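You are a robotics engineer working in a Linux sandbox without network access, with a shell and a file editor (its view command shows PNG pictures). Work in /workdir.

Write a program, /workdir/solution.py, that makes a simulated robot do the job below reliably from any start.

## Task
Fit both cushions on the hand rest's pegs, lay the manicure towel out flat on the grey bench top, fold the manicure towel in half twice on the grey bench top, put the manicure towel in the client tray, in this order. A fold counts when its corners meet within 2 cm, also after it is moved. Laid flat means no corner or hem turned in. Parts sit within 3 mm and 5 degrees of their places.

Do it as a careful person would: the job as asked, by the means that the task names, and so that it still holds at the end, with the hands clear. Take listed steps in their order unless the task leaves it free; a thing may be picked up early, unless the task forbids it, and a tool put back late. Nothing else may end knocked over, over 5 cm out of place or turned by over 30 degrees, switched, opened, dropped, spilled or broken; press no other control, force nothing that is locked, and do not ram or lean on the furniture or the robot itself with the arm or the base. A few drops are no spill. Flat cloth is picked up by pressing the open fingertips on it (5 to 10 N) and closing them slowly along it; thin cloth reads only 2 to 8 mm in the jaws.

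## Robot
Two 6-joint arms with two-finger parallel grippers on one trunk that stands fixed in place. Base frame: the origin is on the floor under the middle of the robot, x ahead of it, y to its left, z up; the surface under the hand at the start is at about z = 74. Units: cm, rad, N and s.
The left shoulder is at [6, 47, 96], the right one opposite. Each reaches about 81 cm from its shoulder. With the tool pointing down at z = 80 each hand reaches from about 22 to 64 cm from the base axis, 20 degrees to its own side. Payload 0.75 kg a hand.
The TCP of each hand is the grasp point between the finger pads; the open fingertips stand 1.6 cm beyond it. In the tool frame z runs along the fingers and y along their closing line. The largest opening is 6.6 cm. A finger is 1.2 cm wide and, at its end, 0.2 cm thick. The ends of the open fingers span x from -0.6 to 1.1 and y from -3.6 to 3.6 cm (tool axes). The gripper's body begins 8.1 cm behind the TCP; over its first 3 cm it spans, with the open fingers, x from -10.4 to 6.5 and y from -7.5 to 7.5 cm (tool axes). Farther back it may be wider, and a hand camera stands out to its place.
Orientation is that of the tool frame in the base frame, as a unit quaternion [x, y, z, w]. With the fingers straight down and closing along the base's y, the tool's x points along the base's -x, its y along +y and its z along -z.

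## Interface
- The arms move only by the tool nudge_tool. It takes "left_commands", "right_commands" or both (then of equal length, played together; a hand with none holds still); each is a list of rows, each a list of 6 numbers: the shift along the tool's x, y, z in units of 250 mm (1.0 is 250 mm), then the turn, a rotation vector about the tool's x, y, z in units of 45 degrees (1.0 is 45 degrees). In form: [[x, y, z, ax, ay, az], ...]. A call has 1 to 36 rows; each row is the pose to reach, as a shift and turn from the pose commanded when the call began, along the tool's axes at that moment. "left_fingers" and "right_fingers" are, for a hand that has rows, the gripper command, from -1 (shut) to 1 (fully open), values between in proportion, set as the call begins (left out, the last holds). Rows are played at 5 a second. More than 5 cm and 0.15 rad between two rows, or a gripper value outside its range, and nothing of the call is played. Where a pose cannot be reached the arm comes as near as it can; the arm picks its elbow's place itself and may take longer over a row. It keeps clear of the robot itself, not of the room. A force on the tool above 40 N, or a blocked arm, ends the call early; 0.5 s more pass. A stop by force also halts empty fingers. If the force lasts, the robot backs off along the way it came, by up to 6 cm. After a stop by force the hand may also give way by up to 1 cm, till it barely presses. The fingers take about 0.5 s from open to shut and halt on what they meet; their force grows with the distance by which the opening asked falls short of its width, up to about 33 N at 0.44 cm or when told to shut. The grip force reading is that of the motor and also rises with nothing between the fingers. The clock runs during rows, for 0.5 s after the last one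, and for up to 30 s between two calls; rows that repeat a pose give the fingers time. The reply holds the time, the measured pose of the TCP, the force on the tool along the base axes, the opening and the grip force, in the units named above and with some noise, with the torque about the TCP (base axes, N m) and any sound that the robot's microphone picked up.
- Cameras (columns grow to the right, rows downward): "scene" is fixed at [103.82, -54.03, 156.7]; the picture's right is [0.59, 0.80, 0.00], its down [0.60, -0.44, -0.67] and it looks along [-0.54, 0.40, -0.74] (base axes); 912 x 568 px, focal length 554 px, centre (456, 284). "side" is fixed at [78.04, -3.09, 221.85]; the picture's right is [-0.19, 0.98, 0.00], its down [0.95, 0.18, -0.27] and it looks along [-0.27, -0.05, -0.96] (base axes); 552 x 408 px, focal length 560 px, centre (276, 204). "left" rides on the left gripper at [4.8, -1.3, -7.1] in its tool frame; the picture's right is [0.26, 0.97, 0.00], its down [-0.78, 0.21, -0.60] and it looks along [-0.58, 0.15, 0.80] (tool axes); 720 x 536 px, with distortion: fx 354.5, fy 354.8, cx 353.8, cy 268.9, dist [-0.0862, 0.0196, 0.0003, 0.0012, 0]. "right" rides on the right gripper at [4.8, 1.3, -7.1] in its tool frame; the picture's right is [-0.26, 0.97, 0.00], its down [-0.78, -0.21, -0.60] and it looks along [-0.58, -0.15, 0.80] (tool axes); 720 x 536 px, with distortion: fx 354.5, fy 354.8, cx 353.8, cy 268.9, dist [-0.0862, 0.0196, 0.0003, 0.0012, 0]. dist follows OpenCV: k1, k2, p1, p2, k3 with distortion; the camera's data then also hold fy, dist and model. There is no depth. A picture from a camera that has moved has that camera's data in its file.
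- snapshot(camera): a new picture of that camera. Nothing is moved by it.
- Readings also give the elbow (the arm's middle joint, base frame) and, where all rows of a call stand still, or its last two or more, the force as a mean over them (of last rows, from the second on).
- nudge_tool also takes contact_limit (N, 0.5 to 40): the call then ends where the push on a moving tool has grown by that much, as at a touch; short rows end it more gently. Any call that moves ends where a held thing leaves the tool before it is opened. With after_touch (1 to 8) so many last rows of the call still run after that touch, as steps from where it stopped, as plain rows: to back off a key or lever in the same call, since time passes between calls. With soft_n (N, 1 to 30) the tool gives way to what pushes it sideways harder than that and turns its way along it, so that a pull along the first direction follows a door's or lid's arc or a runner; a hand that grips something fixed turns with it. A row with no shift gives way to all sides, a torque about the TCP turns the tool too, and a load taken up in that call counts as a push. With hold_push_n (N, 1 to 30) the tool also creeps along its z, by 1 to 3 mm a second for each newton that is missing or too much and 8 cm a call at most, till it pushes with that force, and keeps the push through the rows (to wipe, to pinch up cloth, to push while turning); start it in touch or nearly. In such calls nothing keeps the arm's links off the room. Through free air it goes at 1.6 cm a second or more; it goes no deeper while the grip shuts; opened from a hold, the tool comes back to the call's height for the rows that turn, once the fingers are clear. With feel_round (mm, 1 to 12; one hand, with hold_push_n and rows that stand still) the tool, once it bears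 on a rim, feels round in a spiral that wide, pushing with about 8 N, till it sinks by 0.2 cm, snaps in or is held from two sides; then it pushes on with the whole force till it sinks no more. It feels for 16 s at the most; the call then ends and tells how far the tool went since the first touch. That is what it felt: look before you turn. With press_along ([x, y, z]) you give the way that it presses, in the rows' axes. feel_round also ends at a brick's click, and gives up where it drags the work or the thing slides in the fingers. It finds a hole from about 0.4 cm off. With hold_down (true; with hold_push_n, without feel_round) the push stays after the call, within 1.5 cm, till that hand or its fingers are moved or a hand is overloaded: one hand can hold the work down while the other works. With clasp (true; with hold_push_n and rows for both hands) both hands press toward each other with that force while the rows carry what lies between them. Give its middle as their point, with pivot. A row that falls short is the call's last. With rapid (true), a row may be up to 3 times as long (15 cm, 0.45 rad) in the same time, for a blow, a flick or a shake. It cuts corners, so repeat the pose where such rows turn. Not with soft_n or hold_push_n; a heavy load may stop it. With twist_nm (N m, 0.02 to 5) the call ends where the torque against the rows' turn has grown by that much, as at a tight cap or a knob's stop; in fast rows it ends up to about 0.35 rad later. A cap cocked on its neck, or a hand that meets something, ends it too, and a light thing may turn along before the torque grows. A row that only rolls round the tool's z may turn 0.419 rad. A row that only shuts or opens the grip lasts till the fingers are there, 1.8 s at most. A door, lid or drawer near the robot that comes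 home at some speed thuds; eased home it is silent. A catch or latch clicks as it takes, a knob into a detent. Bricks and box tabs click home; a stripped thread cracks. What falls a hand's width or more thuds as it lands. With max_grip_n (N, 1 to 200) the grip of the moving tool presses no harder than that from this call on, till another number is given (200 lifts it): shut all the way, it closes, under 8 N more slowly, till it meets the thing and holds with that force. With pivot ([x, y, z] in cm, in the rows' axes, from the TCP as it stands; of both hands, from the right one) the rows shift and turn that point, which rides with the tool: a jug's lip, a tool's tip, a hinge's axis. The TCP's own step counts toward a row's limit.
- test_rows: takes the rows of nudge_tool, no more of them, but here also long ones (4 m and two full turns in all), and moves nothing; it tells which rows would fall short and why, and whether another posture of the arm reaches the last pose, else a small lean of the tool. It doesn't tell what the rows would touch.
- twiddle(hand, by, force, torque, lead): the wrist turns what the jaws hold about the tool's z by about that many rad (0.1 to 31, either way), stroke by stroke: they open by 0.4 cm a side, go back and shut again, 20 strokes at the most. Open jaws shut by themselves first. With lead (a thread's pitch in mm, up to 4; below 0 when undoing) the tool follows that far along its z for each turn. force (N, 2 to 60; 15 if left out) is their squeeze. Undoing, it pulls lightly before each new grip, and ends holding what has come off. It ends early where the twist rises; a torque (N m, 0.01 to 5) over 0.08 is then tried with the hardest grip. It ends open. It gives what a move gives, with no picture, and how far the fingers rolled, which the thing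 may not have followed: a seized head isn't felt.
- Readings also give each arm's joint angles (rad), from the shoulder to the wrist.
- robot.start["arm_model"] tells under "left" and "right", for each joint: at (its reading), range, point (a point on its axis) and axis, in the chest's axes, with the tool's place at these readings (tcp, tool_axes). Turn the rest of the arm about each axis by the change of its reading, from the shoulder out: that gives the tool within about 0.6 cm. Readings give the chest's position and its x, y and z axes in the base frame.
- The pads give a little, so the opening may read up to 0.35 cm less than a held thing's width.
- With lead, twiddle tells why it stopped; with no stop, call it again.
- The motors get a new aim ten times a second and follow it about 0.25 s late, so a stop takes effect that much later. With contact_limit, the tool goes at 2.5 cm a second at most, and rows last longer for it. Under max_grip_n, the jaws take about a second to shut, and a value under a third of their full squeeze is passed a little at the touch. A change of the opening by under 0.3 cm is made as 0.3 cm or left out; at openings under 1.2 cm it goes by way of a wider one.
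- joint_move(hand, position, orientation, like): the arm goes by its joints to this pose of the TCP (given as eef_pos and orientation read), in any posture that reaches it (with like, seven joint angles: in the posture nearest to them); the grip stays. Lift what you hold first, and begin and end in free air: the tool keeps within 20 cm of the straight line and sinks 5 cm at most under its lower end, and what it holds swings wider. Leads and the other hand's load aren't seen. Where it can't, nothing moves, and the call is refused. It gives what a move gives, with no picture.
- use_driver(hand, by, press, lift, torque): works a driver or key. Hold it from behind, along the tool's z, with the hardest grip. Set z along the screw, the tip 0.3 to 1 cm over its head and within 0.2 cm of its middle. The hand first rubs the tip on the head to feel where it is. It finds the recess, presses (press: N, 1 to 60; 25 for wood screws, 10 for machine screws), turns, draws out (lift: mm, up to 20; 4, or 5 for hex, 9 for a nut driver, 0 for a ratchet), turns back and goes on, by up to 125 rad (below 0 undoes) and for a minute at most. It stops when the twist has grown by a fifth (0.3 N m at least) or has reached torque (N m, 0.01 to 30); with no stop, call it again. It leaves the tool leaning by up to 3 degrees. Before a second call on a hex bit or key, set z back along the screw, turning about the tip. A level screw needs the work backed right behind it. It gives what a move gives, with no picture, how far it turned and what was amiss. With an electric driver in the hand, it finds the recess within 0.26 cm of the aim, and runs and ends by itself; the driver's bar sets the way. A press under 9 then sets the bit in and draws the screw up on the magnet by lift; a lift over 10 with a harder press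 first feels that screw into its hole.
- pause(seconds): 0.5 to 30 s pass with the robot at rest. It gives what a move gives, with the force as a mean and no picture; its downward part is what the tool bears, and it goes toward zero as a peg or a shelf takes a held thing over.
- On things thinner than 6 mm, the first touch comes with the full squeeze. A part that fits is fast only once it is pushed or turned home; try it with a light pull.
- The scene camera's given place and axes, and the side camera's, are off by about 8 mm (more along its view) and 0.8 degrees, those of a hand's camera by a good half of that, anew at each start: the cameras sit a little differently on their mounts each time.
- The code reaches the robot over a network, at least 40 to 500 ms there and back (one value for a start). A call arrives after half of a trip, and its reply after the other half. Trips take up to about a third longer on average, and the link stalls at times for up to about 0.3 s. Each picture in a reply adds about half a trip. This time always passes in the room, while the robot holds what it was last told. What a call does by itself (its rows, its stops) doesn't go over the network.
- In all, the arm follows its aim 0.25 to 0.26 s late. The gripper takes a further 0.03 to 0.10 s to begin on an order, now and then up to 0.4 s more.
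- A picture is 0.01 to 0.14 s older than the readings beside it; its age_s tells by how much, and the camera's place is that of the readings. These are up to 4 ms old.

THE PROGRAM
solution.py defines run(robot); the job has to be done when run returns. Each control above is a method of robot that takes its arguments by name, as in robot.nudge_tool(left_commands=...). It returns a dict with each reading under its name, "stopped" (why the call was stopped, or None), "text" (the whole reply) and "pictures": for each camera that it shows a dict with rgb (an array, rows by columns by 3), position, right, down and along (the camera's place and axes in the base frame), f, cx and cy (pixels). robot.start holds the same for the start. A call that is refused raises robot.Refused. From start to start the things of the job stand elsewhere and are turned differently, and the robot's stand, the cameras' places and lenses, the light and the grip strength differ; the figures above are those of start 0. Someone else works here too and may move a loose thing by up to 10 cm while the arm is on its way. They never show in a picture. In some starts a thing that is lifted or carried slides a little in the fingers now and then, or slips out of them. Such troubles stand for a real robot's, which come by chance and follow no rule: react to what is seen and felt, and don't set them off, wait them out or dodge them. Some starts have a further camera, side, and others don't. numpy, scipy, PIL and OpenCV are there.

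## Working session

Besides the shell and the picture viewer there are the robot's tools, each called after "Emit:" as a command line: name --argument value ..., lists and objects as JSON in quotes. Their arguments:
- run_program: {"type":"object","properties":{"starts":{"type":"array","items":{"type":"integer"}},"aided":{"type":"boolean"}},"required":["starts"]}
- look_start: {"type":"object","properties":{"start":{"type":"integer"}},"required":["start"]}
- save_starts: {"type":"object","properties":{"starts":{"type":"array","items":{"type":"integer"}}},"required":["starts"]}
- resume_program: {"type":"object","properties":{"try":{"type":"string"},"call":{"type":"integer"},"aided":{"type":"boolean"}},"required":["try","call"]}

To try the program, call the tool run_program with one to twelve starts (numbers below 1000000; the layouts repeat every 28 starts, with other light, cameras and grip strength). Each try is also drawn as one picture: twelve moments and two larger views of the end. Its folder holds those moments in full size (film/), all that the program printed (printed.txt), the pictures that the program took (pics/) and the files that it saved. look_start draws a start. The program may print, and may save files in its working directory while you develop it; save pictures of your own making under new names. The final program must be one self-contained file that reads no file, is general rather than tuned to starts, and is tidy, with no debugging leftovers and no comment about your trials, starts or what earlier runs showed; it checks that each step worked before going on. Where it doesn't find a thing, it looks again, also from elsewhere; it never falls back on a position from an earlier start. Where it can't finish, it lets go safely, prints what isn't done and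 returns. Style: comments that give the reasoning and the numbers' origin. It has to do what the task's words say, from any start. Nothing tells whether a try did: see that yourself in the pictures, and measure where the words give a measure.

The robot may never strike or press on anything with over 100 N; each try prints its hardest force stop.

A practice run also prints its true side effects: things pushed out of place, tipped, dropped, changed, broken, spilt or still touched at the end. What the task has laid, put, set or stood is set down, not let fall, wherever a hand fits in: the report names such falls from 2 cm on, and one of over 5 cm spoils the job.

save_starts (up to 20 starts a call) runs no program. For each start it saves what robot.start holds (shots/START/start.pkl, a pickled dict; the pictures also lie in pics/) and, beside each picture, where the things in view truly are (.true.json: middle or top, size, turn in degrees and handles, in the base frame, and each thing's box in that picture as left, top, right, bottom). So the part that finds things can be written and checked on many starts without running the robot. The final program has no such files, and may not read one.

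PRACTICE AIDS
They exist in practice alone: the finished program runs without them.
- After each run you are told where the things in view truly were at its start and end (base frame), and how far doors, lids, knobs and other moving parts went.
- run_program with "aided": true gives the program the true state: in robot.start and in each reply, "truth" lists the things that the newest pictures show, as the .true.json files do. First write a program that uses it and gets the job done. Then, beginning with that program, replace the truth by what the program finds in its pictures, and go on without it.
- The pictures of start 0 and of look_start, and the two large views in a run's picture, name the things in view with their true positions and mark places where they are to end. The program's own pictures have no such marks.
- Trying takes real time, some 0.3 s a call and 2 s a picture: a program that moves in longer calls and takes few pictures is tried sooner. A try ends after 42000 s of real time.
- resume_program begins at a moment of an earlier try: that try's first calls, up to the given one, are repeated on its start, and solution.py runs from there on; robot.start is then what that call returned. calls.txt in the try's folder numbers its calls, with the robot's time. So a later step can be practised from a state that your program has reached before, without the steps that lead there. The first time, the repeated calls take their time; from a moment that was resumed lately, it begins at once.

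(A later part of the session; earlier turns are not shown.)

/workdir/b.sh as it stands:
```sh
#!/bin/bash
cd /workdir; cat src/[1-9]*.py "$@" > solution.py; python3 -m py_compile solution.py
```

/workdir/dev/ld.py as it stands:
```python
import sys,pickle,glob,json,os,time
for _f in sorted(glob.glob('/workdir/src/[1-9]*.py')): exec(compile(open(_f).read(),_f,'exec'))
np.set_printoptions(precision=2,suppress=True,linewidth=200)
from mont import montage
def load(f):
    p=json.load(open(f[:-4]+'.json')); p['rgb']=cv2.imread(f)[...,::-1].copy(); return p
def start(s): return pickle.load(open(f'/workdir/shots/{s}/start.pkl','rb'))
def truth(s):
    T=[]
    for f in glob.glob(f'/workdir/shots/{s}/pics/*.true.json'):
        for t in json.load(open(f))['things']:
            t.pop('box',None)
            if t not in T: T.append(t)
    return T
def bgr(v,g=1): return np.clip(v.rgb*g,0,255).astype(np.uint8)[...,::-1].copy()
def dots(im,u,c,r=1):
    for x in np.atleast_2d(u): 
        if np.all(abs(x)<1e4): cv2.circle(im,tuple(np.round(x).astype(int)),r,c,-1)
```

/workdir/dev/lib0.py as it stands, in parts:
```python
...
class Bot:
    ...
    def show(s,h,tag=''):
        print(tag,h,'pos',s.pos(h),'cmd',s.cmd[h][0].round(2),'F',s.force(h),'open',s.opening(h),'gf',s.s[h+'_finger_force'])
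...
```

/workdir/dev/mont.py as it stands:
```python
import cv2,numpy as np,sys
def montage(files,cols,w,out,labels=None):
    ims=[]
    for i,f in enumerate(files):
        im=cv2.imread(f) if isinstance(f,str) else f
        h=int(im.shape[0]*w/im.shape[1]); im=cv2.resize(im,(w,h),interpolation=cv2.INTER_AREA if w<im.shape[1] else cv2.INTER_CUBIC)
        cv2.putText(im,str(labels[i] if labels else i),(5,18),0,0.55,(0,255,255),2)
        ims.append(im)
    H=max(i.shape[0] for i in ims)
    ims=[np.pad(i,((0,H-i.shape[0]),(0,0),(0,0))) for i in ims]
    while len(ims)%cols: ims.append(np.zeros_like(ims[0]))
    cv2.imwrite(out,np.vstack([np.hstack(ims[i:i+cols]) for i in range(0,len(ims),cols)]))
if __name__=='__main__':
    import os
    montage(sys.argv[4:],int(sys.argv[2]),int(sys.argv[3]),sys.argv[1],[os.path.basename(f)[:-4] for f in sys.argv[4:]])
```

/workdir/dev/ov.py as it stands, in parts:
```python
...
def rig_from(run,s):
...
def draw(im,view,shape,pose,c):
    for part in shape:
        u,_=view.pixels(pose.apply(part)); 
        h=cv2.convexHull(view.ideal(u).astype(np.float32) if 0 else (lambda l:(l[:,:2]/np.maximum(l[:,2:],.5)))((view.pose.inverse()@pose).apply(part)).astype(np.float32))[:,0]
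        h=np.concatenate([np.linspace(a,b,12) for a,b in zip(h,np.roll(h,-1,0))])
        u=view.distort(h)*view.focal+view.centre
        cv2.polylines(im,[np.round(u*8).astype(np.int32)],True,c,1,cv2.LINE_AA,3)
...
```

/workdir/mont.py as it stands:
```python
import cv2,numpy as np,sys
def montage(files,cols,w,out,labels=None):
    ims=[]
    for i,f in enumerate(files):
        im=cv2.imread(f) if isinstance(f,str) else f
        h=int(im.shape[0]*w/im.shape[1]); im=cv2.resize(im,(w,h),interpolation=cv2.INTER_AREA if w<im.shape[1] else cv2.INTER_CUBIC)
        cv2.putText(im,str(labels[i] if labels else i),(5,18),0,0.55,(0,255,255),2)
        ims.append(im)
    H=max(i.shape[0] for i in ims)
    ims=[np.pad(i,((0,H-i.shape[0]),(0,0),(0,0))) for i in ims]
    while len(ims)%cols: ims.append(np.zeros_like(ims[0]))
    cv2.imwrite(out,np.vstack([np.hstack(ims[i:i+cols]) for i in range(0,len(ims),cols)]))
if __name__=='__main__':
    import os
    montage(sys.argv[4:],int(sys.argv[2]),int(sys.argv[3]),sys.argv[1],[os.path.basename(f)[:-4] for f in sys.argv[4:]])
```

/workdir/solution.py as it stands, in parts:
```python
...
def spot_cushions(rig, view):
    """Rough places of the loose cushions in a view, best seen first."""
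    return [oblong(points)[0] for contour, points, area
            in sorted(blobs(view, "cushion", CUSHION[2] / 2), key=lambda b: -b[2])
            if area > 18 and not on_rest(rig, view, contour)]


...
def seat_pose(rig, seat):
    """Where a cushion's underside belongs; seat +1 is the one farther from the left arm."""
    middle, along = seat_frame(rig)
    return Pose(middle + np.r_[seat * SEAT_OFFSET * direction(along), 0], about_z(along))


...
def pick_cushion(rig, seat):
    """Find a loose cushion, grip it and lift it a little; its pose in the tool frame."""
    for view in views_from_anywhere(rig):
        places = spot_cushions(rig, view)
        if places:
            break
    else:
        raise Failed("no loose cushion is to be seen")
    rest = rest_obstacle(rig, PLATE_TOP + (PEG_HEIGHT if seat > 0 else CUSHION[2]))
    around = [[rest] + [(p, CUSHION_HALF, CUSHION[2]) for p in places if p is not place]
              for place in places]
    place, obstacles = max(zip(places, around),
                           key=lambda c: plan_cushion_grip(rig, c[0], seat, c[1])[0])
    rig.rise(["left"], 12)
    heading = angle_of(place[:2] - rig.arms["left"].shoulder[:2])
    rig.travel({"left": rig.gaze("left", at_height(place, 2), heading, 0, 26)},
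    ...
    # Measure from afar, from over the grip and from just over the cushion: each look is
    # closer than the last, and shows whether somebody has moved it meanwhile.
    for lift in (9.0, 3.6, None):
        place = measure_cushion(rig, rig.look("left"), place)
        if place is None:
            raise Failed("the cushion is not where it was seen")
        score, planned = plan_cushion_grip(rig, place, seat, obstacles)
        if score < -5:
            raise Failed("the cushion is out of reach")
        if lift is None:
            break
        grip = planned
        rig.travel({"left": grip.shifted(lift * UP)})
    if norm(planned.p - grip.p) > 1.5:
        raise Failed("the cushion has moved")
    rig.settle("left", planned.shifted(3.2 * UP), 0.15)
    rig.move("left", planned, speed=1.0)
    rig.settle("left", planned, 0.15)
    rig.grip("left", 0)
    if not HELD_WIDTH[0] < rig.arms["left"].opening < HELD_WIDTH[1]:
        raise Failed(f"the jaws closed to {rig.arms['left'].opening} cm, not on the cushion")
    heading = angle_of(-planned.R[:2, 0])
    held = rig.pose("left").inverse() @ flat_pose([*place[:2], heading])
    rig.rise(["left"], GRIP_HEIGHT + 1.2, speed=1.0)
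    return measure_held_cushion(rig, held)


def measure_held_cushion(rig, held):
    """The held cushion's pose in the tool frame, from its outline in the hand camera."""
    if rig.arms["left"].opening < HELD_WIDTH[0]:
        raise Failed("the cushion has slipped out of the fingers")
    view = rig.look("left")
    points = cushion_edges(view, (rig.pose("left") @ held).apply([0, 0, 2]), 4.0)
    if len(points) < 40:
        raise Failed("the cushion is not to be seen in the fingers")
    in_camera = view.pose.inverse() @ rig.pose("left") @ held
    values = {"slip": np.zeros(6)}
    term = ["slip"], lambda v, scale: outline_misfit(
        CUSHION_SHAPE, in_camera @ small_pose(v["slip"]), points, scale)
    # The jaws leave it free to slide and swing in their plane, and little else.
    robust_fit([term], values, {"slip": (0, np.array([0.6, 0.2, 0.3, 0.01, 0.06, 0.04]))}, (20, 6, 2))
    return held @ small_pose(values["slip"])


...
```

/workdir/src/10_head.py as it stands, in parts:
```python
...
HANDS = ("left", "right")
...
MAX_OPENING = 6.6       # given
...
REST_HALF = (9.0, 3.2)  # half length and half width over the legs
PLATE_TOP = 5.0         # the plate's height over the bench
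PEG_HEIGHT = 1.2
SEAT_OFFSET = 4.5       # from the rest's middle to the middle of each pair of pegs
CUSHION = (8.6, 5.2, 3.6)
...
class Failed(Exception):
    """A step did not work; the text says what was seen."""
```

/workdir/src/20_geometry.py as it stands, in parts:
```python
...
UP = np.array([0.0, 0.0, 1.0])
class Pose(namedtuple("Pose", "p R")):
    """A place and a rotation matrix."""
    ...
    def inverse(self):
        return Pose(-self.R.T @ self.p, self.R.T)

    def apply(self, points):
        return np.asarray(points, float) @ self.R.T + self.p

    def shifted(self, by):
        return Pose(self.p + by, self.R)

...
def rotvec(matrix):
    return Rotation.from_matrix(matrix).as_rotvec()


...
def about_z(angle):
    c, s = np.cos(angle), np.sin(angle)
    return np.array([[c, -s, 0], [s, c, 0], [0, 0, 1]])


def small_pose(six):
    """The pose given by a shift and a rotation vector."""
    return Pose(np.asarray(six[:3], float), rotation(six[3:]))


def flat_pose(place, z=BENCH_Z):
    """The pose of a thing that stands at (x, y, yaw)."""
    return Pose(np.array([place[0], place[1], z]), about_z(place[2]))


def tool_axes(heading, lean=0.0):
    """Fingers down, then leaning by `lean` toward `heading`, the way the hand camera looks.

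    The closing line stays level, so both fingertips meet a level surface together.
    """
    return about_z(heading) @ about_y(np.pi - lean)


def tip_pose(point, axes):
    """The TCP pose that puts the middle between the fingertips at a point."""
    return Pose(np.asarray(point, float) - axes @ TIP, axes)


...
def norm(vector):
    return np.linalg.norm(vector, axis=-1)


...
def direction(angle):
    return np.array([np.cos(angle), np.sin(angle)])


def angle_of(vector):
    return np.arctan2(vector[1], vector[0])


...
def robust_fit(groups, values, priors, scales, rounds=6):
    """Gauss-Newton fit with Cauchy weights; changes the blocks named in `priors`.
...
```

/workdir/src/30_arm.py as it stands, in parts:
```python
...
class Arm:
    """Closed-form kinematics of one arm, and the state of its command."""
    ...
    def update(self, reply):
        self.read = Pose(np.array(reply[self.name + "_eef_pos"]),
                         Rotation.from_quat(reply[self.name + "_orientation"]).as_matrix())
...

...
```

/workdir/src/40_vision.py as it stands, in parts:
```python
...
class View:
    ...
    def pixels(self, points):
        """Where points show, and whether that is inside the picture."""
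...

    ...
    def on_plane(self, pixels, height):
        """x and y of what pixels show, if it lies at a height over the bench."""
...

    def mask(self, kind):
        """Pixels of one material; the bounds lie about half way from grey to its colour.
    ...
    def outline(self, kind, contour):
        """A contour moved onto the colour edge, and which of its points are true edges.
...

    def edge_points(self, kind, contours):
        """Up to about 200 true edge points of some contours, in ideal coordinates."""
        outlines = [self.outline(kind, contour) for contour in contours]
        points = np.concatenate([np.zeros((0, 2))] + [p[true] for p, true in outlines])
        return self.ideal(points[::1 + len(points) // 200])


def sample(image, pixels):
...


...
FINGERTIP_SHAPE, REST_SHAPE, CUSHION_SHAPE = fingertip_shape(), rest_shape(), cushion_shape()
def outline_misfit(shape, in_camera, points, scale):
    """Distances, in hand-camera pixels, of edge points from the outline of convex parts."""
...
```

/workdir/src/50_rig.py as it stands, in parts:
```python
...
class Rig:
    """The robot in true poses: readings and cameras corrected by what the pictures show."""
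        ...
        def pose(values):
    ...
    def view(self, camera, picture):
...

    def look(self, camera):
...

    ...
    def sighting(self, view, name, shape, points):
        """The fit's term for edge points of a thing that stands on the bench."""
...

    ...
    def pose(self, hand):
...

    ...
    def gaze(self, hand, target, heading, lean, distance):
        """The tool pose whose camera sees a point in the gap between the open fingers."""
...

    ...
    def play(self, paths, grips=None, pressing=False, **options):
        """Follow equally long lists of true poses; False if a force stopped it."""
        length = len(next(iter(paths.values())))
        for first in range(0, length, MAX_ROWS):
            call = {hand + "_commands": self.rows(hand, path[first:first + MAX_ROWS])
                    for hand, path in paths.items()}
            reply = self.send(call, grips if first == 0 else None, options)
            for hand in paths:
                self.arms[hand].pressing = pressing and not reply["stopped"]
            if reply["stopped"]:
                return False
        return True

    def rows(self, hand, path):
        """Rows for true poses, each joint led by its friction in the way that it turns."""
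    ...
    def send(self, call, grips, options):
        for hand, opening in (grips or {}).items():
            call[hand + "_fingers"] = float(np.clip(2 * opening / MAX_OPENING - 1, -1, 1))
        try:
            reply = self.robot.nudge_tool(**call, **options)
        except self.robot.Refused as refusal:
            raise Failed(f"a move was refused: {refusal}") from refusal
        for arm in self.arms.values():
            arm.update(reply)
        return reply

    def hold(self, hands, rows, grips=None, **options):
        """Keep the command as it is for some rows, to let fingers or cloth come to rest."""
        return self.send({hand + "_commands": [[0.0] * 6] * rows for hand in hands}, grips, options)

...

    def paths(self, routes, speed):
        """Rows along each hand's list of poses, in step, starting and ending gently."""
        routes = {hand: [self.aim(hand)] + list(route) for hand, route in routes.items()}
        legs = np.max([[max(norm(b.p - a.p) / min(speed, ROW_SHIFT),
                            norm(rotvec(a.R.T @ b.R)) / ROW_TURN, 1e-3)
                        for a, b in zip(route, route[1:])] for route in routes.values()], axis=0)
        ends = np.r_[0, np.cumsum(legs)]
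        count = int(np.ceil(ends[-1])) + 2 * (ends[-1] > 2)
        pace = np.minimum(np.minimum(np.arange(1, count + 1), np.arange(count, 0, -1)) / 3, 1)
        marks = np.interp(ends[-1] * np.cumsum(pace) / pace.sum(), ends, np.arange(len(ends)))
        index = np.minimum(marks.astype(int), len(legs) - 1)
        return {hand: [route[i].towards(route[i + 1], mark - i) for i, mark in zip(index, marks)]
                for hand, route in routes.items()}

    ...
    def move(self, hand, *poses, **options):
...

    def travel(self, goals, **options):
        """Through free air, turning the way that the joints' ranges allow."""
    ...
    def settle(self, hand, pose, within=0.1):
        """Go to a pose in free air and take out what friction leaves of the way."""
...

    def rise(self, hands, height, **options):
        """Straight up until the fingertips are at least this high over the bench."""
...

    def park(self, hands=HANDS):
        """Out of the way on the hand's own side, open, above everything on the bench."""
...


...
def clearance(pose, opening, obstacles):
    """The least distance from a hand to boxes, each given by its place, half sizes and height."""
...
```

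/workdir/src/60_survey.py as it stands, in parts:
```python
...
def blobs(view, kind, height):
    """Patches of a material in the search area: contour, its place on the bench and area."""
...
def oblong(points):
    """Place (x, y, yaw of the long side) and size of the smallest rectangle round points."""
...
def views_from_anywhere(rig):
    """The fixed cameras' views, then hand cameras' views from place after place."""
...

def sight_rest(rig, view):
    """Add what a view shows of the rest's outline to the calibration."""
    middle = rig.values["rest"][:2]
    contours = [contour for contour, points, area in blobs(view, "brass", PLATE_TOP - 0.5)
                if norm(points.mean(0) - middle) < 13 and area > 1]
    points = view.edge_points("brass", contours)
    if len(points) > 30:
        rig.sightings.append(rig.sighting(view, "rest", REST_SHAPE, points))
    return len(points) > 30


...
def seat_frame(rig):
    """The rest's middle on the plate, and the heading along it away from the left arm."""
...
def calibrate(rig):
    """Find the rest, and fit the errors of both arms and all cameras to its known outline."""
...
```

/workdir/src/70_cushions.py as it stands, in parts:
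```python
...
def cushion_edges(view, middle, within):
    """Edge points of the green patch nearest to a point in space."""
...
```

View /workdir/v/a.png

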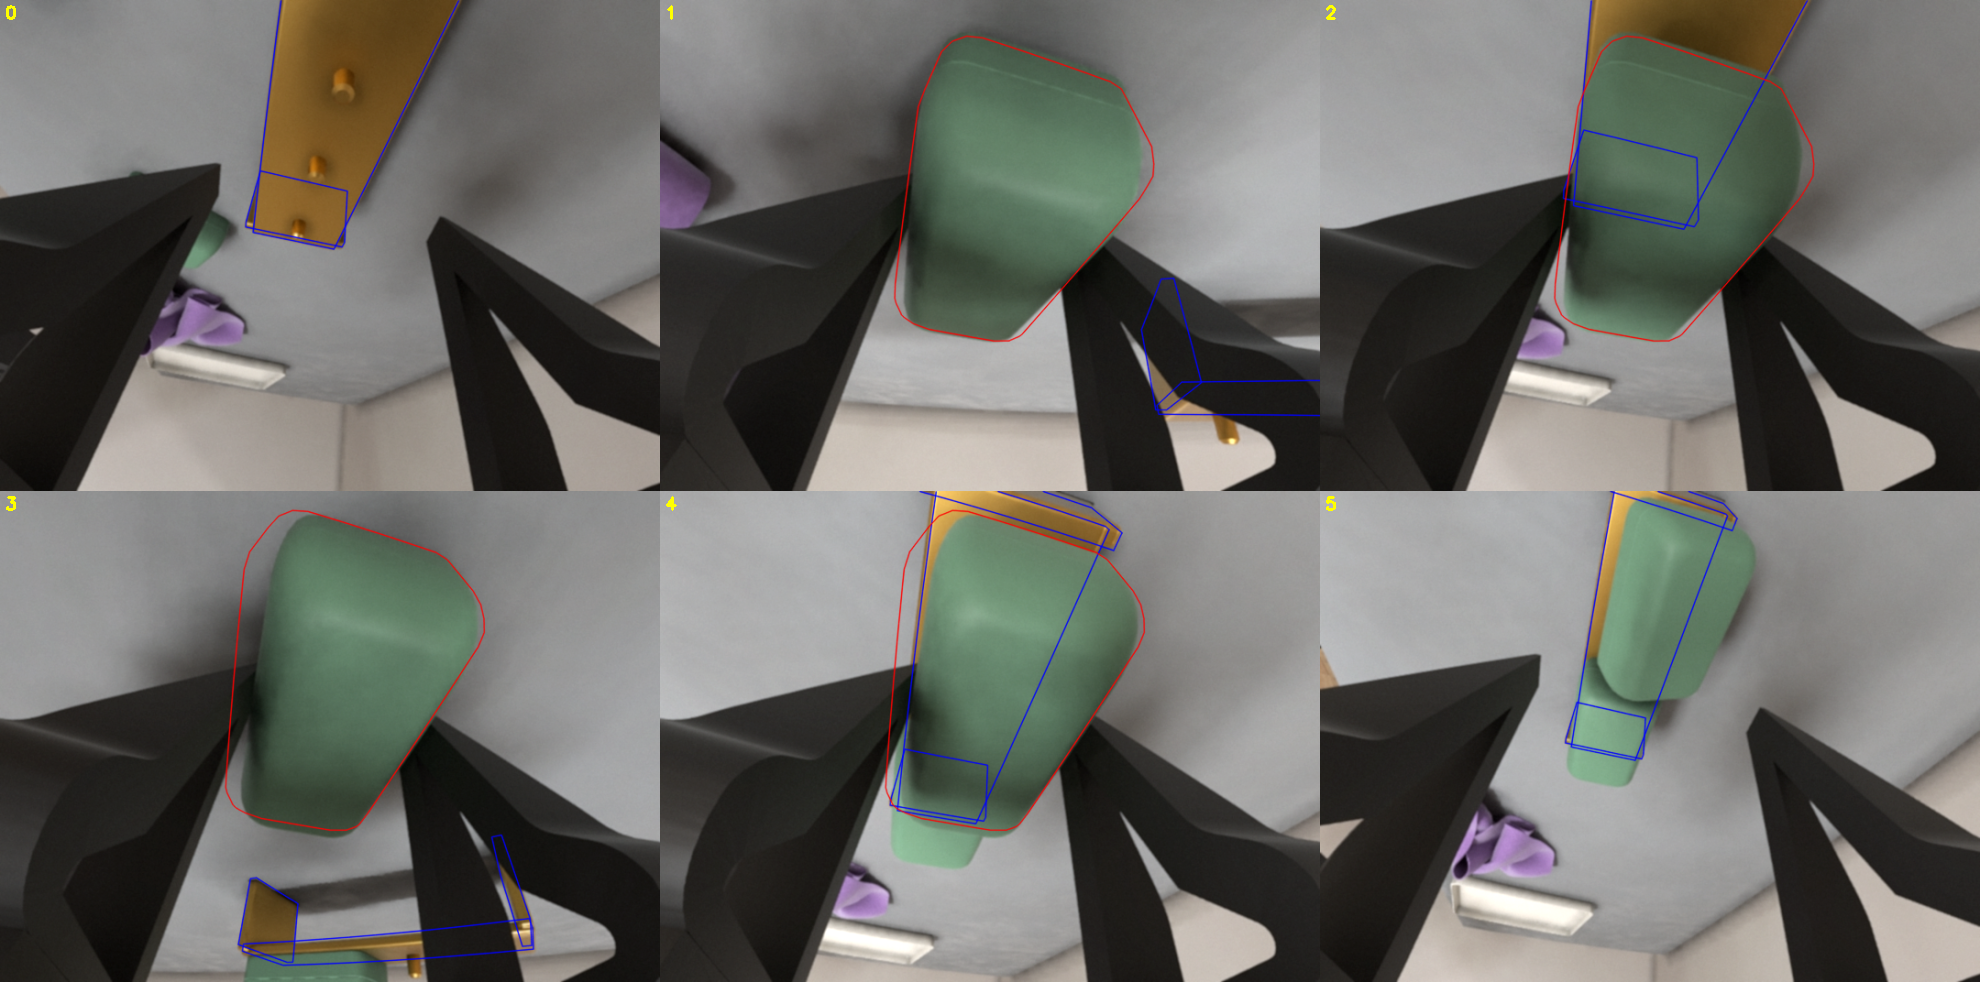

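```bash
cd /workdir && ls runs/007_start4/pics runs/007_start21/pics | grep left.png | tr '\n' ' '; cat > dev/sq.py <<'E'
from ov import *
ims=[]
for run,s,ns in (('runs/007_start0',0,[('044',20),('051',20),('056',20),('074',20),('084',10),('090',10),('095',10),('108',10)]),):
  rig=rig_from(run,s)
  for n,lean in ns:
    v=rig.view('left',load(f'{run}/pics/{n}_left.png')); im=bgr(v,1.3)
    tool=v.pose@(rig.arms['left'].mount@small_pose(rig.values['left'])).inverse()
    held=tip_pose([0,0,1.1+(3.6 if n in('044','084') else 0)],tool_axes(0,np.radians(lean))).inverse()
    pts=cushion_edges(v,(tool@held).apply([0,0,2]),4.)
    ic=v.pose.inverse()@tool@held
    val={'slip':np.zeros(6),'k':np.array([1,.9,1.])}
    term=['slip','k'],lambda w,sc: outline_misfit([CUSHION_SHAPE[0]*w['k']],ic@small_pose(w['slip']),pts,sc)
    robust_fit([term],val,{'slip':(0,np.array([.6,.3,.3,.01,.06,.04])),'k':(1,np.array([.03,.2,.05]))},(20,6,2))
    print(n,val['slip'][:3],np.degrees(val['slip'][3:]),val['k'],np.percentile(abs(term[1](val,2)),[50,80]))
    draw(im,v,[CUSHION_SHAPE[0]*val['k']],tool@held@small_pose(val['slip']),(0,0,255))
    cv2.imwrite(f'v/o{n}.png',im[:440,150:590]); ims.append(f'v/o{n}.png')
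montage(ims,4,480,'v/a.png')
E
python3 dev/sq.py
```

```text
000_left.png 003_left.png 006_left.png 008_left.png 011_left.png 013_left.png 016_left.png 018_left.png 020_left.png 023_left.png 044_left.png 046_left.png 049_left.png 056_left.png 058_left.png 061_left.png 068_left.png 070_left.png 073_left.png 088_left.png 093_left.png 108_left.png 110_left.png 116_left.png 119_left.png 121_left.png 128_left.png 130_left.png 132_left.png 140_left.png 145_left.png 155_left.png 158_left.png 161_left.png 000_left.png 003_left.png 006_left.png 008_left.png 011_left.png 013_left.png 015_left.png 018_left.png 040_left.png 043_left.png 045_left.png 061_left.png 067_left.png 082_left.png 085_left.png 090_left.png 093_left.png 095_left.png 103_left.png 108_left.png 123_left.png 125_left.png 129_left.png 044 [-0.19  0.01  0.13] [0.04 0.46 0.18] [1.01 0.98 1.01] [0.43 1.03]
051 [0.07 0.05 0.13] [ 0.1  -0.15  0.9 ] [1.01 0.87 1.  ] [1.   2.44]
056 [0.03 0.04 0.08] [-0.05 -1.25  0.64] [1.   0.86 1.01] [1.38 2.07]
074 [0.11 0.04 0.17] [-0.19 -5.09  0.38] [1.   1.   1.01] [0.99 3.06]
084 [ 0.12 -0.12  0.01] [-0.   -0.91  0.38] [1.01 0.98 0.99] [0.48 0.95]
090 [-0.01  0.   -0.03] [-0.13  0.34  0.03] [1.   0.84 1.  ] [0.64 1.96]
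095 [ 0.06 -0.13  0.2 ] [-0.1  -2.64 -1.85] [1.01 0.81 1.02] [2.2  6.07]
108 [0.02 0.01 0.08] [-0.12 -0.16  0.19] [1.01 0.83 1.01] [ 1.92 31.97]
```

View /workdir/v/a.png

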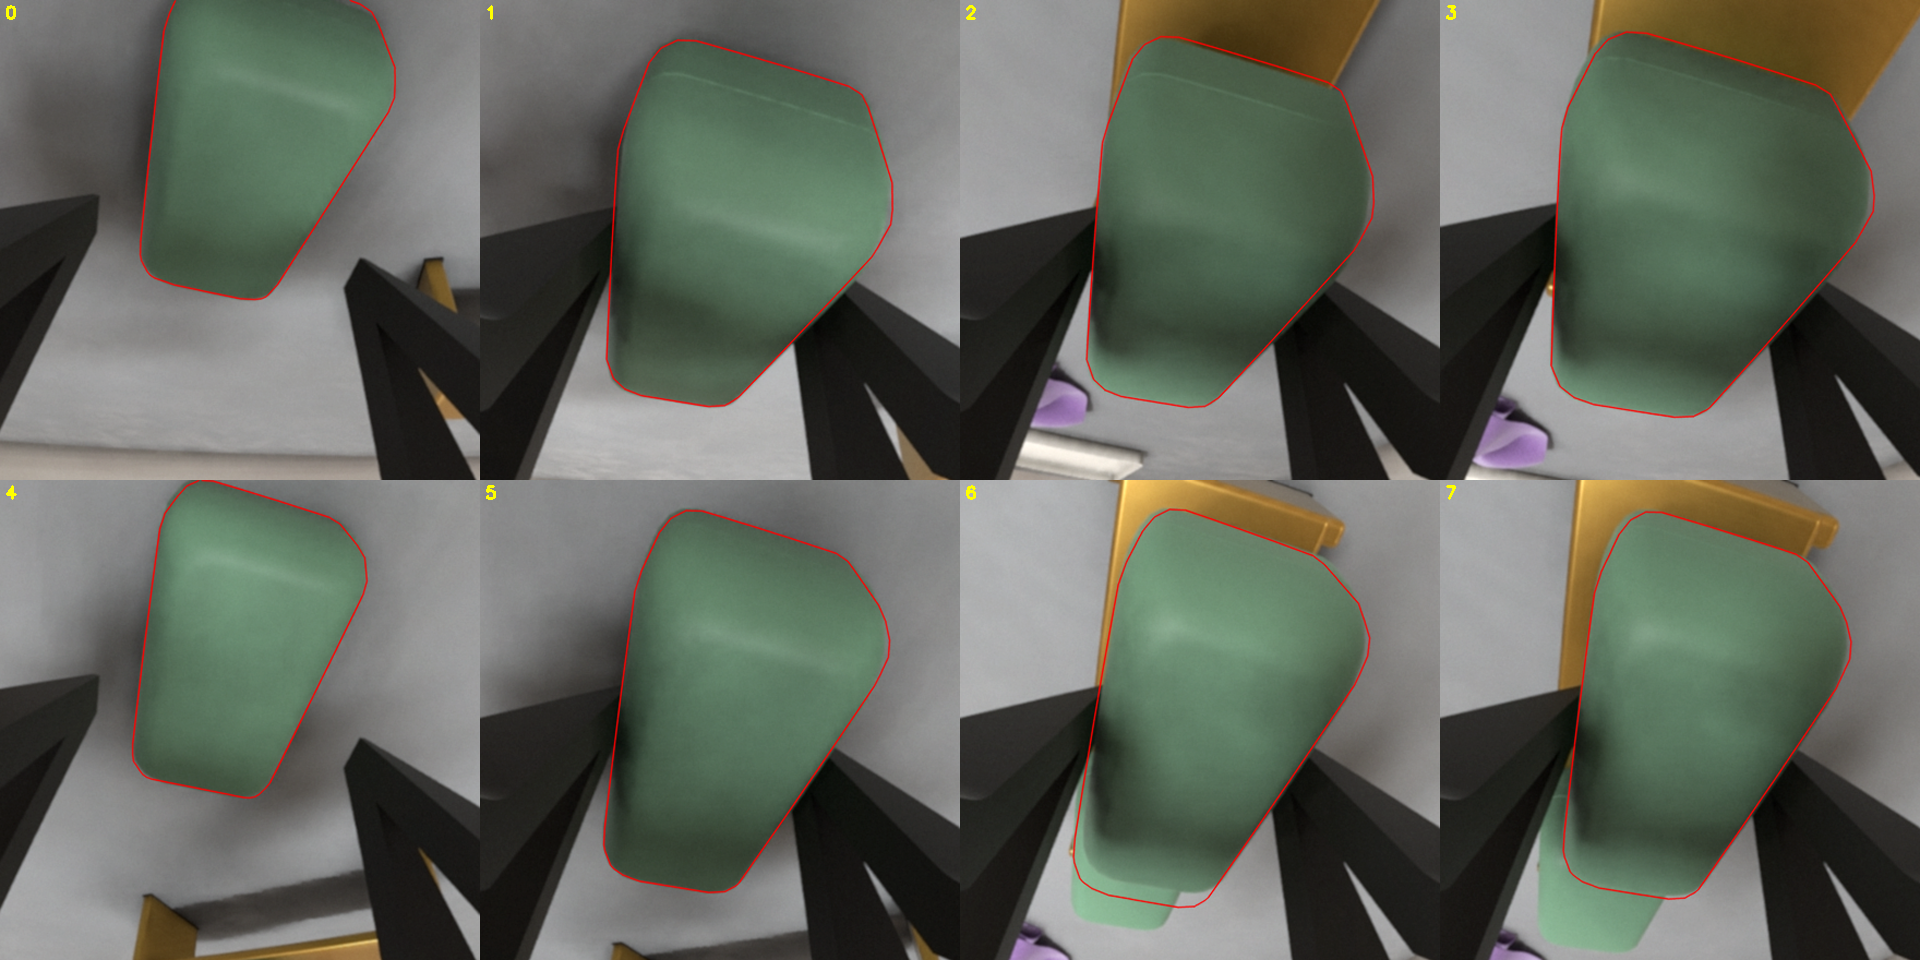

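```bash
cd /workdir && python3 mont.py v/a.png 6 330 $(ls runs/007_start21/pics/*_left.png | tail -24)
```

```text
(no output)
```

View /workdir/v/a.png

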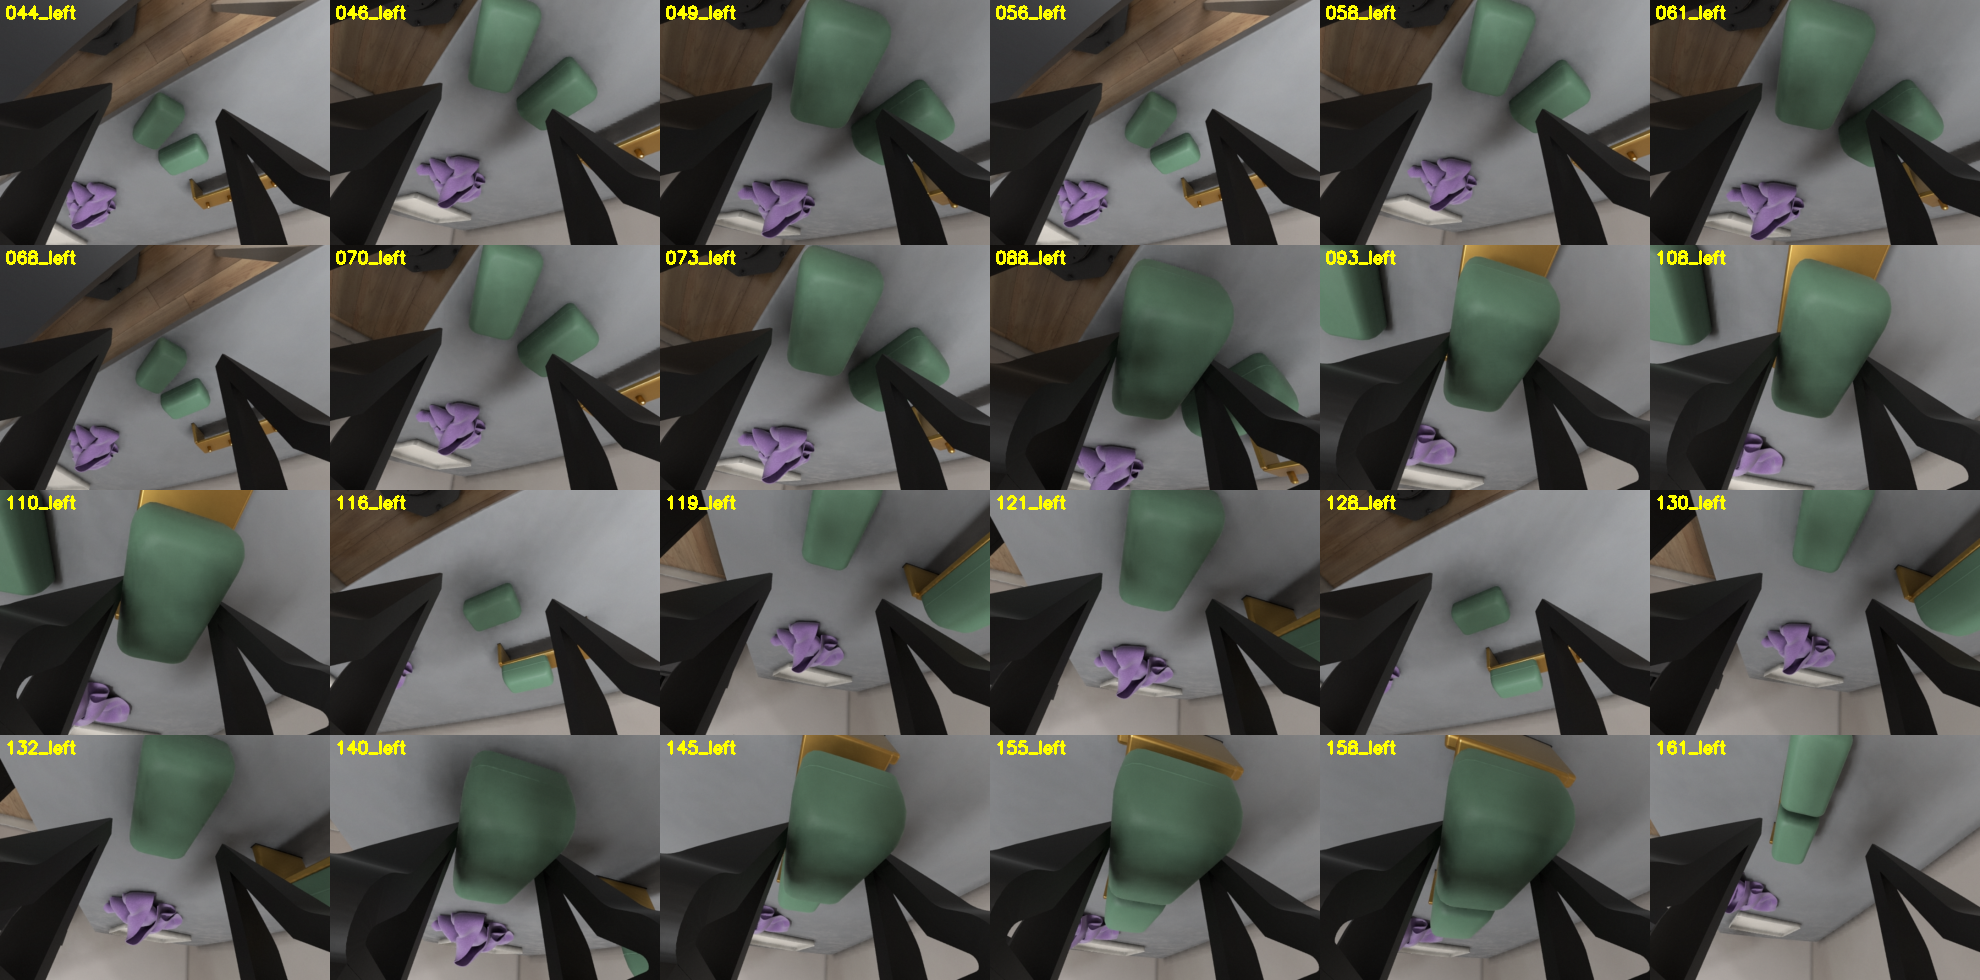

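```bash
cd /workdir && cat > src/70_cushions.py <<'E'
# ---------------------------------------------------------------- the cushions

GRIP_HEIGHT = 1.3       # fingertips over a cushion's underside: on its straight sides
HELD_WIDTH = (3.6, 5.4)     # what the jaws read on a cushion; it gives by about 0.9
CUSHION_HALF = (CUSHION[0] / 2, CUSHION[1] / 2)
SEATS = (1, -1)         # the far one first, so that the hand need not reach over a cushion

# How far a pose may differ from the guess: shift, turn, and the share of the width.
STANDING = np.array([5.0, 5.0, 0.3, 0.01, 0.01, 0.5, 0.01])
HELD = np.array([0.6, 0.2, 0.3, 0.01, 0.06, 0.03, 0.2])     # it can slide and swing in the jaws
SEATED = np.array([0.5, 0.5, 1.0, 0.05, 0.1, 0.05, 0.01])


def rest_obstacle(rig, height=PLATE_TOP + CUSHION[2]):
    return rig.values["rest"], REST_HALF, height


def seat_pose(rig, seat):
    """Where a cushion's underside belongs; seat +1 is the one farther from the left arm."""
    middle, along = seat_frame(rig)
    return Pose(middle + np.r_[seat * SEAT_OFFSET * direction(along), 0], about_z(along))


def spot_cushions(rig, view, seated):
    """Rough places of the loose cushions in a view, best seen first."""
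    places = []
    for contour, points, area in sorted(blobs(view, "cushion", CUSHION[2] / 2), key=lambda b: -b[2]):
        raised = view.on_plane(contour, PLATE_TOP + CUSHION[2] / 2).mean(0)
        if area > 18 and all(norm(raised - seat_pose(rig, s).p[:2]) > 3 for s in seated):
            places.append(oblong(points)[0])
    return places


def fit_cushion_outline(view, guess, spread, others=()):
    """A cushion's pose from its outline near a guess, and the misfit in pixels.

    Edge points that may belong to other cushions, given by their poses, are left out.
    """
    middle = guess.apply([0, 0, CUSHION[2] / 2])
    target = view.pixels(middle)[0]
    contours = [c for c in view.contours("cushion") if len(c) > 100]
    nearest = max(contours, default=None, key=lambda c: cv2.pointPolygonTest(
        c.astype(np.float32), tuple(target), True))
    points = view.edge_points("cushion", [] if nearest is None else [nearest])
    for pose in others:
        points = points[outline_misfit(CUSHION_SHAPE, view.pose.inverse() @ pose, points, 9) > 6]
    if len(points) < 40:
        return guess, np.inf
    in_camera = view.pose.inverse() @ guess

    def misfit(values, scale):
        change = values["change"]
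        shape = [CUSHION_SHAPE[0] * [1, 1 + change[6], 1]]
        return outline_misfit(shape, in_camera @ small_pose(change[:6]), points, scale)
    values = {"change": np.zeros(7)}
    robust_fit([(["change"], misfit)], values, {"change": (0, spread)}, (25, 6, 2))
    return guess @ small_pose(values["change"][:6]), np.percentile(np.abs(misfit(values, 2)), 65)


def measure_standing(view, guess):
    """The pose of the cushion that stands near a guess, whose turn may be far off."""
    pose, misfit = min((fit_cushion_outline(view, guess @ flat_pose([0, 0, turn], 0), STANDING)
                        for turn in (0, np.pi / 3, -np.pi / 3)), key=lambda fit: fit[1])
    if misfit > 4:
        raise Failed("no upright cushion is where it was seen")
    return flat_pose([*pose.p[:2], angle_of(pose.R[:, 0])], pose.p[2])


def measure_held(rig, view, held, seated):
    """The held cushion's pose in the tool frame."""
    if rig.arms["left"].opening < HELD_WIDTH[0]:
        raise Failed("the cushion has slipped out of the fingers")
    tool = rig.pose("left")
    pose, misfit = fit_cushion_outline(view, tool @ held, HELD, [seat_pose(rig, s) for s in seated])
    if misfit > 8:
        raise Failed("the cushion is not to be seen in the fingers")
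    return tool.inverse() @ pose


def plan_cushion_grip(rig, cushion, seat, obstacles):
    """The grip that suits both a cushion's place and its seat: score, tool pose, held pose."""
    arm, options = rig.arms["left"], []
    for turn in (0, np.pi):
        turned = cushion @ flat_pose([0, 0, turn], 0)
        for lean in np.radians([20, 10, 30, 0, 40]):
            held = tip_pose(GRIP_HEIGHT * UP, tool_axes(0, lean)).inverse()
            grip, seated = turned @ held.inverse(), seat_pose(rig, seat) @ held.inverse()
            ease = min(arm.ease(pose.shifted(lift * UP))
                       for pose, lift in ((grip, 0), (grip, 11), (seated, 0), (seated, 5)))
            room = clearance(grip, MAX_OPENING, obstacles)
            options.append((min(ease, 0.6) + min(room, 1.5) / 2 - 0.3 * abs(lean - 0.33)
                            - 9 * (ease < 0), grip, held))
    return max(options, key=lambda option: option[0])


def grip_cushion(rig, grip):
    """From over a cushion, come down round it and shut the jaws."""
    rig.settle("left", grip.shifted(3.0 * UP), 0.15)
    rig.move("left", grip, speed=1.0)
    rig.settle("left", grip, 0.15)
    rig.grip("left", 0)
    if not HELD_WIDTH[0] < rig.arms["left"].opening < HELD_WIDTH[1]:
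        raise Failed(f"the jaws closed to {rig.arms['left'].opening} cm, not on the cushion")


def pick_cushion(rig, seat, seated):
    """Find a loose cushion, grip it and lift it a little; its pose in the tool frame."""
    places = next(filter(None, (spot_cushions(rig, v, seated) for v in views_from_anywhere(rig))), None)
    if places is None:
        raise Failed("no loose cushion is to be seen")
    rest = rest_obstacle(rig, PLATE_TOP + (CUSHION[2] if seated else PEG_HEIGHT))
    choices = [(flat_pose(place), [rest] + [(p, CUSHION_HALF, CUSHION[2]) for p in places if p is not place])
               for place in places]
    cushion, obstacles = max(choices, key=lambda c: plan_cushion_grip(rig, c[0], seat, c[1])[0])
    rig.rise(["left"], 12)
    heading = angle_of(cushion.p - rig.arms["left"].shoulder)
    rig.travel({"left": rig.gaze("left", cushion.p + 2 * UP, heading, 0, 26)},
               grips={"left": MAX_OPENING})
    # Each look is closer than the last, and shows whether somebody has moved it meanwhile.
    for lift in (9.0, 3.4, None):
        before, cushion = cushion, measure_standing(rig.look("left"), cushion)
        score, grip, held = plan_cushion_grip(rig, cushion, seat, obstacles)
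        if score < -5:
            raise Failed("the cushion is out of reach")
        if lift is not None:
            rig.travel({"left": grip.shifted(lift * UP)})
    if norm(cushion.p - before.p) > 1.5:
        raise Failed("the cushion has been moved")
    grip_cushion(rig, grip)
    rig.rise(["left"], GRIP_HEIGHT + 1.2, speed=1.0)
    return measure_held(rig, rig.look("left"), held, [])


def seat_error(rig, seat, cushion):
    """How far a cushion is beside its seat, over it, and turned from it."""
    off = seat_pose(rig, seat).inverse() @ cushion
    return norm(off.p[:2]), off.p[2], norm(rotvec(off.R))


def push_on_pegs(rig, seat, held, seated):
    """Carry the held cushion over its pegs, press it home and let go."""
    rig.rise(["left"], PLATE_TOP + CUSHION[2] + GRIP_HEIGHT + 1.0)
    # Over the near seat the camera sees the rest's end past the cushion.
    rig.travel({"left": (seat_pose(rig, -1) @ held.inverse()).shifted((CUSHION[2] + 1.0) * UP)})
    views = [rig.look("left")]
    for _ in range(4):
        rig.move("left", (seat_pose(rig, seat) @ held.inverse()).shifted((PEG_HEIGHT + 1.2) * UP), speed=1.0)
        views.append(rig.look("left"))
        track_rest(rig, views)
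        held = measure_held(rig, views[-1], held, seated)
        home = seat_pose(rig, seat) @ held.inverse()
        rig.settle("left", home.shifted((PEG_HEIGHT + 0.5) * UP), 0.1)
        rig.settle("left", home.shifted((PEG_HEIGHT + 0.2) * UP), 0.1)
        rig.move("left", home.shifted(-0.3 * UP), speed=0.3, pressing=True)
        rig.press("left", 25, feel_round=4, press_along=(rig.pose("left").R.T @ -UP).tolist())
        held = measure_held(rig, rig.look("left"), held, seated)
        beside, over, _ = seat_error(rig, seat, rig.pose("left") @ held)
        print("in grip", seat_error(rig, seat, rig.pose("left") @ held), held.p, np.degrees(rotvec(held.R)))  # DEBUG
        if beside < 0.6 and over < 0.5:     # on top of a peg it would stand 1.2 over its seat
            rig.grip("left", MAX_OPENING)
            rig.rise(["left"], 14, speed=1.5)
            return
        rig.move("left", rig.pose("left").shifted(3 * UP), speed=1.0)
        views = []
    raise Failed("the cushion does not go onto its pegs")


def inspect_seats(rig, seats):
    """The cushions' poses on the rest, by a look from the side, where a gap would show."""
    middle, along = seat_frame(rig)
    rig.rise(["left"], 14)
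    poses = (rig.gaze("left", middle, along + np.pi / 2, np.radians(lean), 26) for lean in (10, 20, 0, 30))
    rig.travel({"left": max(poses, key=lambda p: min(rig.arms["left"].ease(p), 0.5) - 9 * (p.p[0] < 22))})
    view = rig.look("left")
    track_rest(rig, [view])
    found = {}
    for seat in seats:
        pose, misfit = fit_cushion_outline(view, seat_pose(rig, seat), SEATED,
                                           [seat_pose(rig, s) for s in seats if s != seat])
        print("seat", seat, np.array(seat_error(rig, seat, pose)), misfit)  # DEBUG
        if misfit < 4:
            found[seat] = pose
    return found


def fit_cushions(rig):
    for seat in SEATS:
        seated = SEATS[:SEATS.index(seat)]
        for _ in range(5):
            try:
                push_on_pegs(rig, seat, pick_cushion(rig, seat, seated), seated)
                inspect_seats(rig, seated + (seat,))
                break
            except Failed as e:
                print("FAILED", e)
                rig.grip("left", MAX_OPENING)
                rig.park(["left"])


E
python3 - <<'E'
s=open('src/50_rig.py').read()
s=s.replace('''        for arm in self.arms.values():
            arm.update(reply)
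        return reply
''','''        for arm in self.arms.values():
            arm.update(reply)
            if reply["stopped"] and arm.name + "_commands" in call:
                # A stop sets the command to where the tool is.
                arm.pressing, arm.lag = False, np.zeros(6)
        return reply
''')
s=s.replace('''            for hand in paths:
                self.arms[hand].pressing = pressing and not reply["stopped"]
            if reply["stopped"]:
                return False
''','''            if reply["stopped"]:
                return False
            for hand in paths:
                self.arms[hand].pressing = pressing
''')
s=s.replace('''    def paths(self''','''    def press(self, hand, force, **options):
        """Push with a force, then take the push off again."""
        reply = self.hold([hand], 5, hold_push_n=force, **options)
        print([l for l in reply["text"].splitlines() if not l.startswith(("left_", "right_", "chest"))])  # DEBUG
        self.arms[hand].pressing = False
        if not reply["stopped"]:    # the command still lies beyond the touch, at about 5 N a cm
            self.move(hand, self.pose(hand).shifted(force / 6 * UP), speed=1.0)

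    def paths(self''')
open('src/50_rig.py','w').write(s)
s=open('src/60_survey.py').read()
s=s.replace('''def sight_rest(rig, view):
    """Add what a view shows of the rest's outline to the calibration."""
    middle = rig.values["rest"][:2]
    contours = [contour for contour, points, area in blobs(view, "brass", PLATE_TOP - 0.5)
                if norm(points.mean(0) - middle) < 13 and area > 1]
    points = view.edge_points("brass", contours)
    if len(points) > 30:
        rig.sightings.append(rig.sighting(view, "rest", REST_SHAPE, points))
    return len(points) > 30
''','''def rest_edges(rig, view):
    """Edge points of the brass near the rest's place, but for those next to a cushion."""
    middle = rig.values["rest"][:2]
    contours = [contour for contour, points, area in blobs(view, "brass", PLATE_TOP - 0.5)
                if norm(points.mean(0) - middle) < 13 and area > 1]
    return view.edge_points("brass", contours, hiding="cushion")


def sight_rest(rig, view):
    """Add what a view shows of the rest's outline to the calibration."""
    points = rest_edges(rig, view)
    if len(points) > 30:
        rig.sightings.append(rig.sighting(view, "rest", REST_SHAPE, points))
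    return len(points) > 30


def track_rest(rig, views):
    """Correct the rest's place: it stands loose, and is to be right as this posture sees it."""
    edges = [(view, rest_edges(rig, view)) for view in views]
    terms = [rig.sighting(view, "rest", REST_SHAPE, points) for view, points in edges if len(points) > 20]
    before = rig.values["rest"]
    robust_fit(terms, rig.values, {"rest": (before, np.array([0.3, 0.3, 0.01]))}, (12, 4, 2))
    misfits = [np.median(np.abs(function(rig.values, 2))) for _, function in terms]
    print("track", rig.values["rest"] - before, np.array(misfits), [len(p) for _, p in edges])  # DEBUG
    if not terms or min(misfits) > 6:
        raise Failed("the hand rest is not where it was")
''')
open('src/60_survey.py','w').write(s)
s=open('src/40_vision.py').read()
s=s.replace('''    def edge_points(self, kind, contours):
        """Up to about 200 true edge points of some contours, in ideal coordinates."""
        outlines = [self.outline(kind, contour) for contour in contours]
        points = np.concatenate([np.zeros((0, 2))] + [p[true] for p, true in outlines])
''','''    def edge_points(self, kind, contours, hiding=None):
        """Up to about 200 true edge points of some contours, in ideal coordinates.

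        Points next to a material that may be hiding this one are left out.
        """
        outlines = [self.outline(kind, contour) for contour in contours]
        points = np.concatenate([np.zeros((0, 2))] + [p[true] for p, true in outlines])
        if hiding:
            points = points[sample(cv2.dilate(self.mask(hiding), np.ones((17, 17))), points) == 0]
''')
open('src/40_vision.py','w').write(s)
E
cat > dev/h.py <<'E'
# dev harness
import pickle,time,base64,traceback
np.set_printoptions(precision=2,suppress=True,linewidth=200)
class Counter:
    def __init__(s,robot,n=0,start=None):
        s.r=robot; s.n=n; s.start=start or robot.start; s.Refused=robot.Refused; s.last=robot.start; s.truth={}; s.log=[]
    def __getattr__(s,k):
        f=getattr(s.r,k)
        def g(**a):
            s.n+=1; r=f(**a); s.last=r
            if r.get('stopped') and not a.get('feel_round'): print(f'   [{s.n}] STOP',r['stopped'])
            for key in r:
                if 'out of reach' in key: print(f'   [{s.n}]',key)
            for l in r['text'].splitlines():
                if 'sound' in l or 'heard' in l: print(f'   [{s.n}]',l)
            for t in r.get('truth',[]) or []: s.truth[t['name'] if 'name' in t else str(t)[:20]]=t
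            return r
        return g
_look=Rig.look
LOOKS=[]
def _look2(self,camera):
    v=_look(self,camera)
    LOOKS.append(dict(n=self.robot.n,camera=camera,pose=tuple(v.pose),given=tuple(v.given),grey=v.grey,truth=self.robot.last.get('truth'),hands={h:tuple(self.pose(h)) for h in HANDS},opening={h:self.arms[h].opening for h in HANDS}))
    pickle.dump(LOOKS,open('looks.pkl','wb'))
    return v
Rig.look=_look2
def checkpoint(rig,name,**extra):
    n=rig.robot.n
    st=dict(n=n,values=rig.values,greys=rig.greys,fixed=rig.fixed_cameras,extra=extra,
      more={k:v for k,v in rig.__dict__.items() if k not in ('robot','arms','fixed_cameras','priors','sightings','greys','values','first_views')},
      arms={h:{k:(('P',)+tuple(v) if isinstance(v,Pose) else v) for k,v in a.__dict__.items()} for h,a in rig.arms.items()})
    pickle.dump(st,open(f'cp_{name}.pkl','wb')); print(f'== checkpoint {name} call {n}')
def restore(robot,blob):
    st=pickle.loads(base64.b64decode(blob)); rig=Rig.__new__(Rig)
    rig.robot=Counter(robot,st['n']); rig.values=st['values']; rig.greys=st['greys']; rig.fixed_cameras=st['fixed']; rig.priors={}; rig.sightings=[]; rig.arms={}
    rig.__dict__.update(st['more'])
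    for h,d in st['arms'].items():
        a=Arm.__new__(Arm); a.__dict__.update({k:(Pose(*v[1:]) if isinstance(v,tuple) and len(v) and isinstance(v[0],str) else v) for k,v in d.items()}); rig.arms[h]=a
    return rig,st['extra']
def show_cal(rig):
    for k,v in rig.values.items(): print(k,np.degrees(v) if 'joints' in k else (np.r_[v[:3],np.degrees(v[3:])] if len(v)==6 else np.r_[v[:2],np.degrees(v[2])]),end='; ')
    print('res',np.array([np.median(abs(f(rig.values,1))) for _,f in rig.sightings]))
E
cat > dev/t1.py <<'E'
def run(robot):
    rig=Rig(Counter(robot))
    calibrate(rig); show_cal(rig); checkpoint(rig,'cal')
    fit_cushions(rig)
    rig.park(); checkpoint(rig,'cush')
E
./b.sh dev/h.py dev/t1.py
```

```text
(no output)
```

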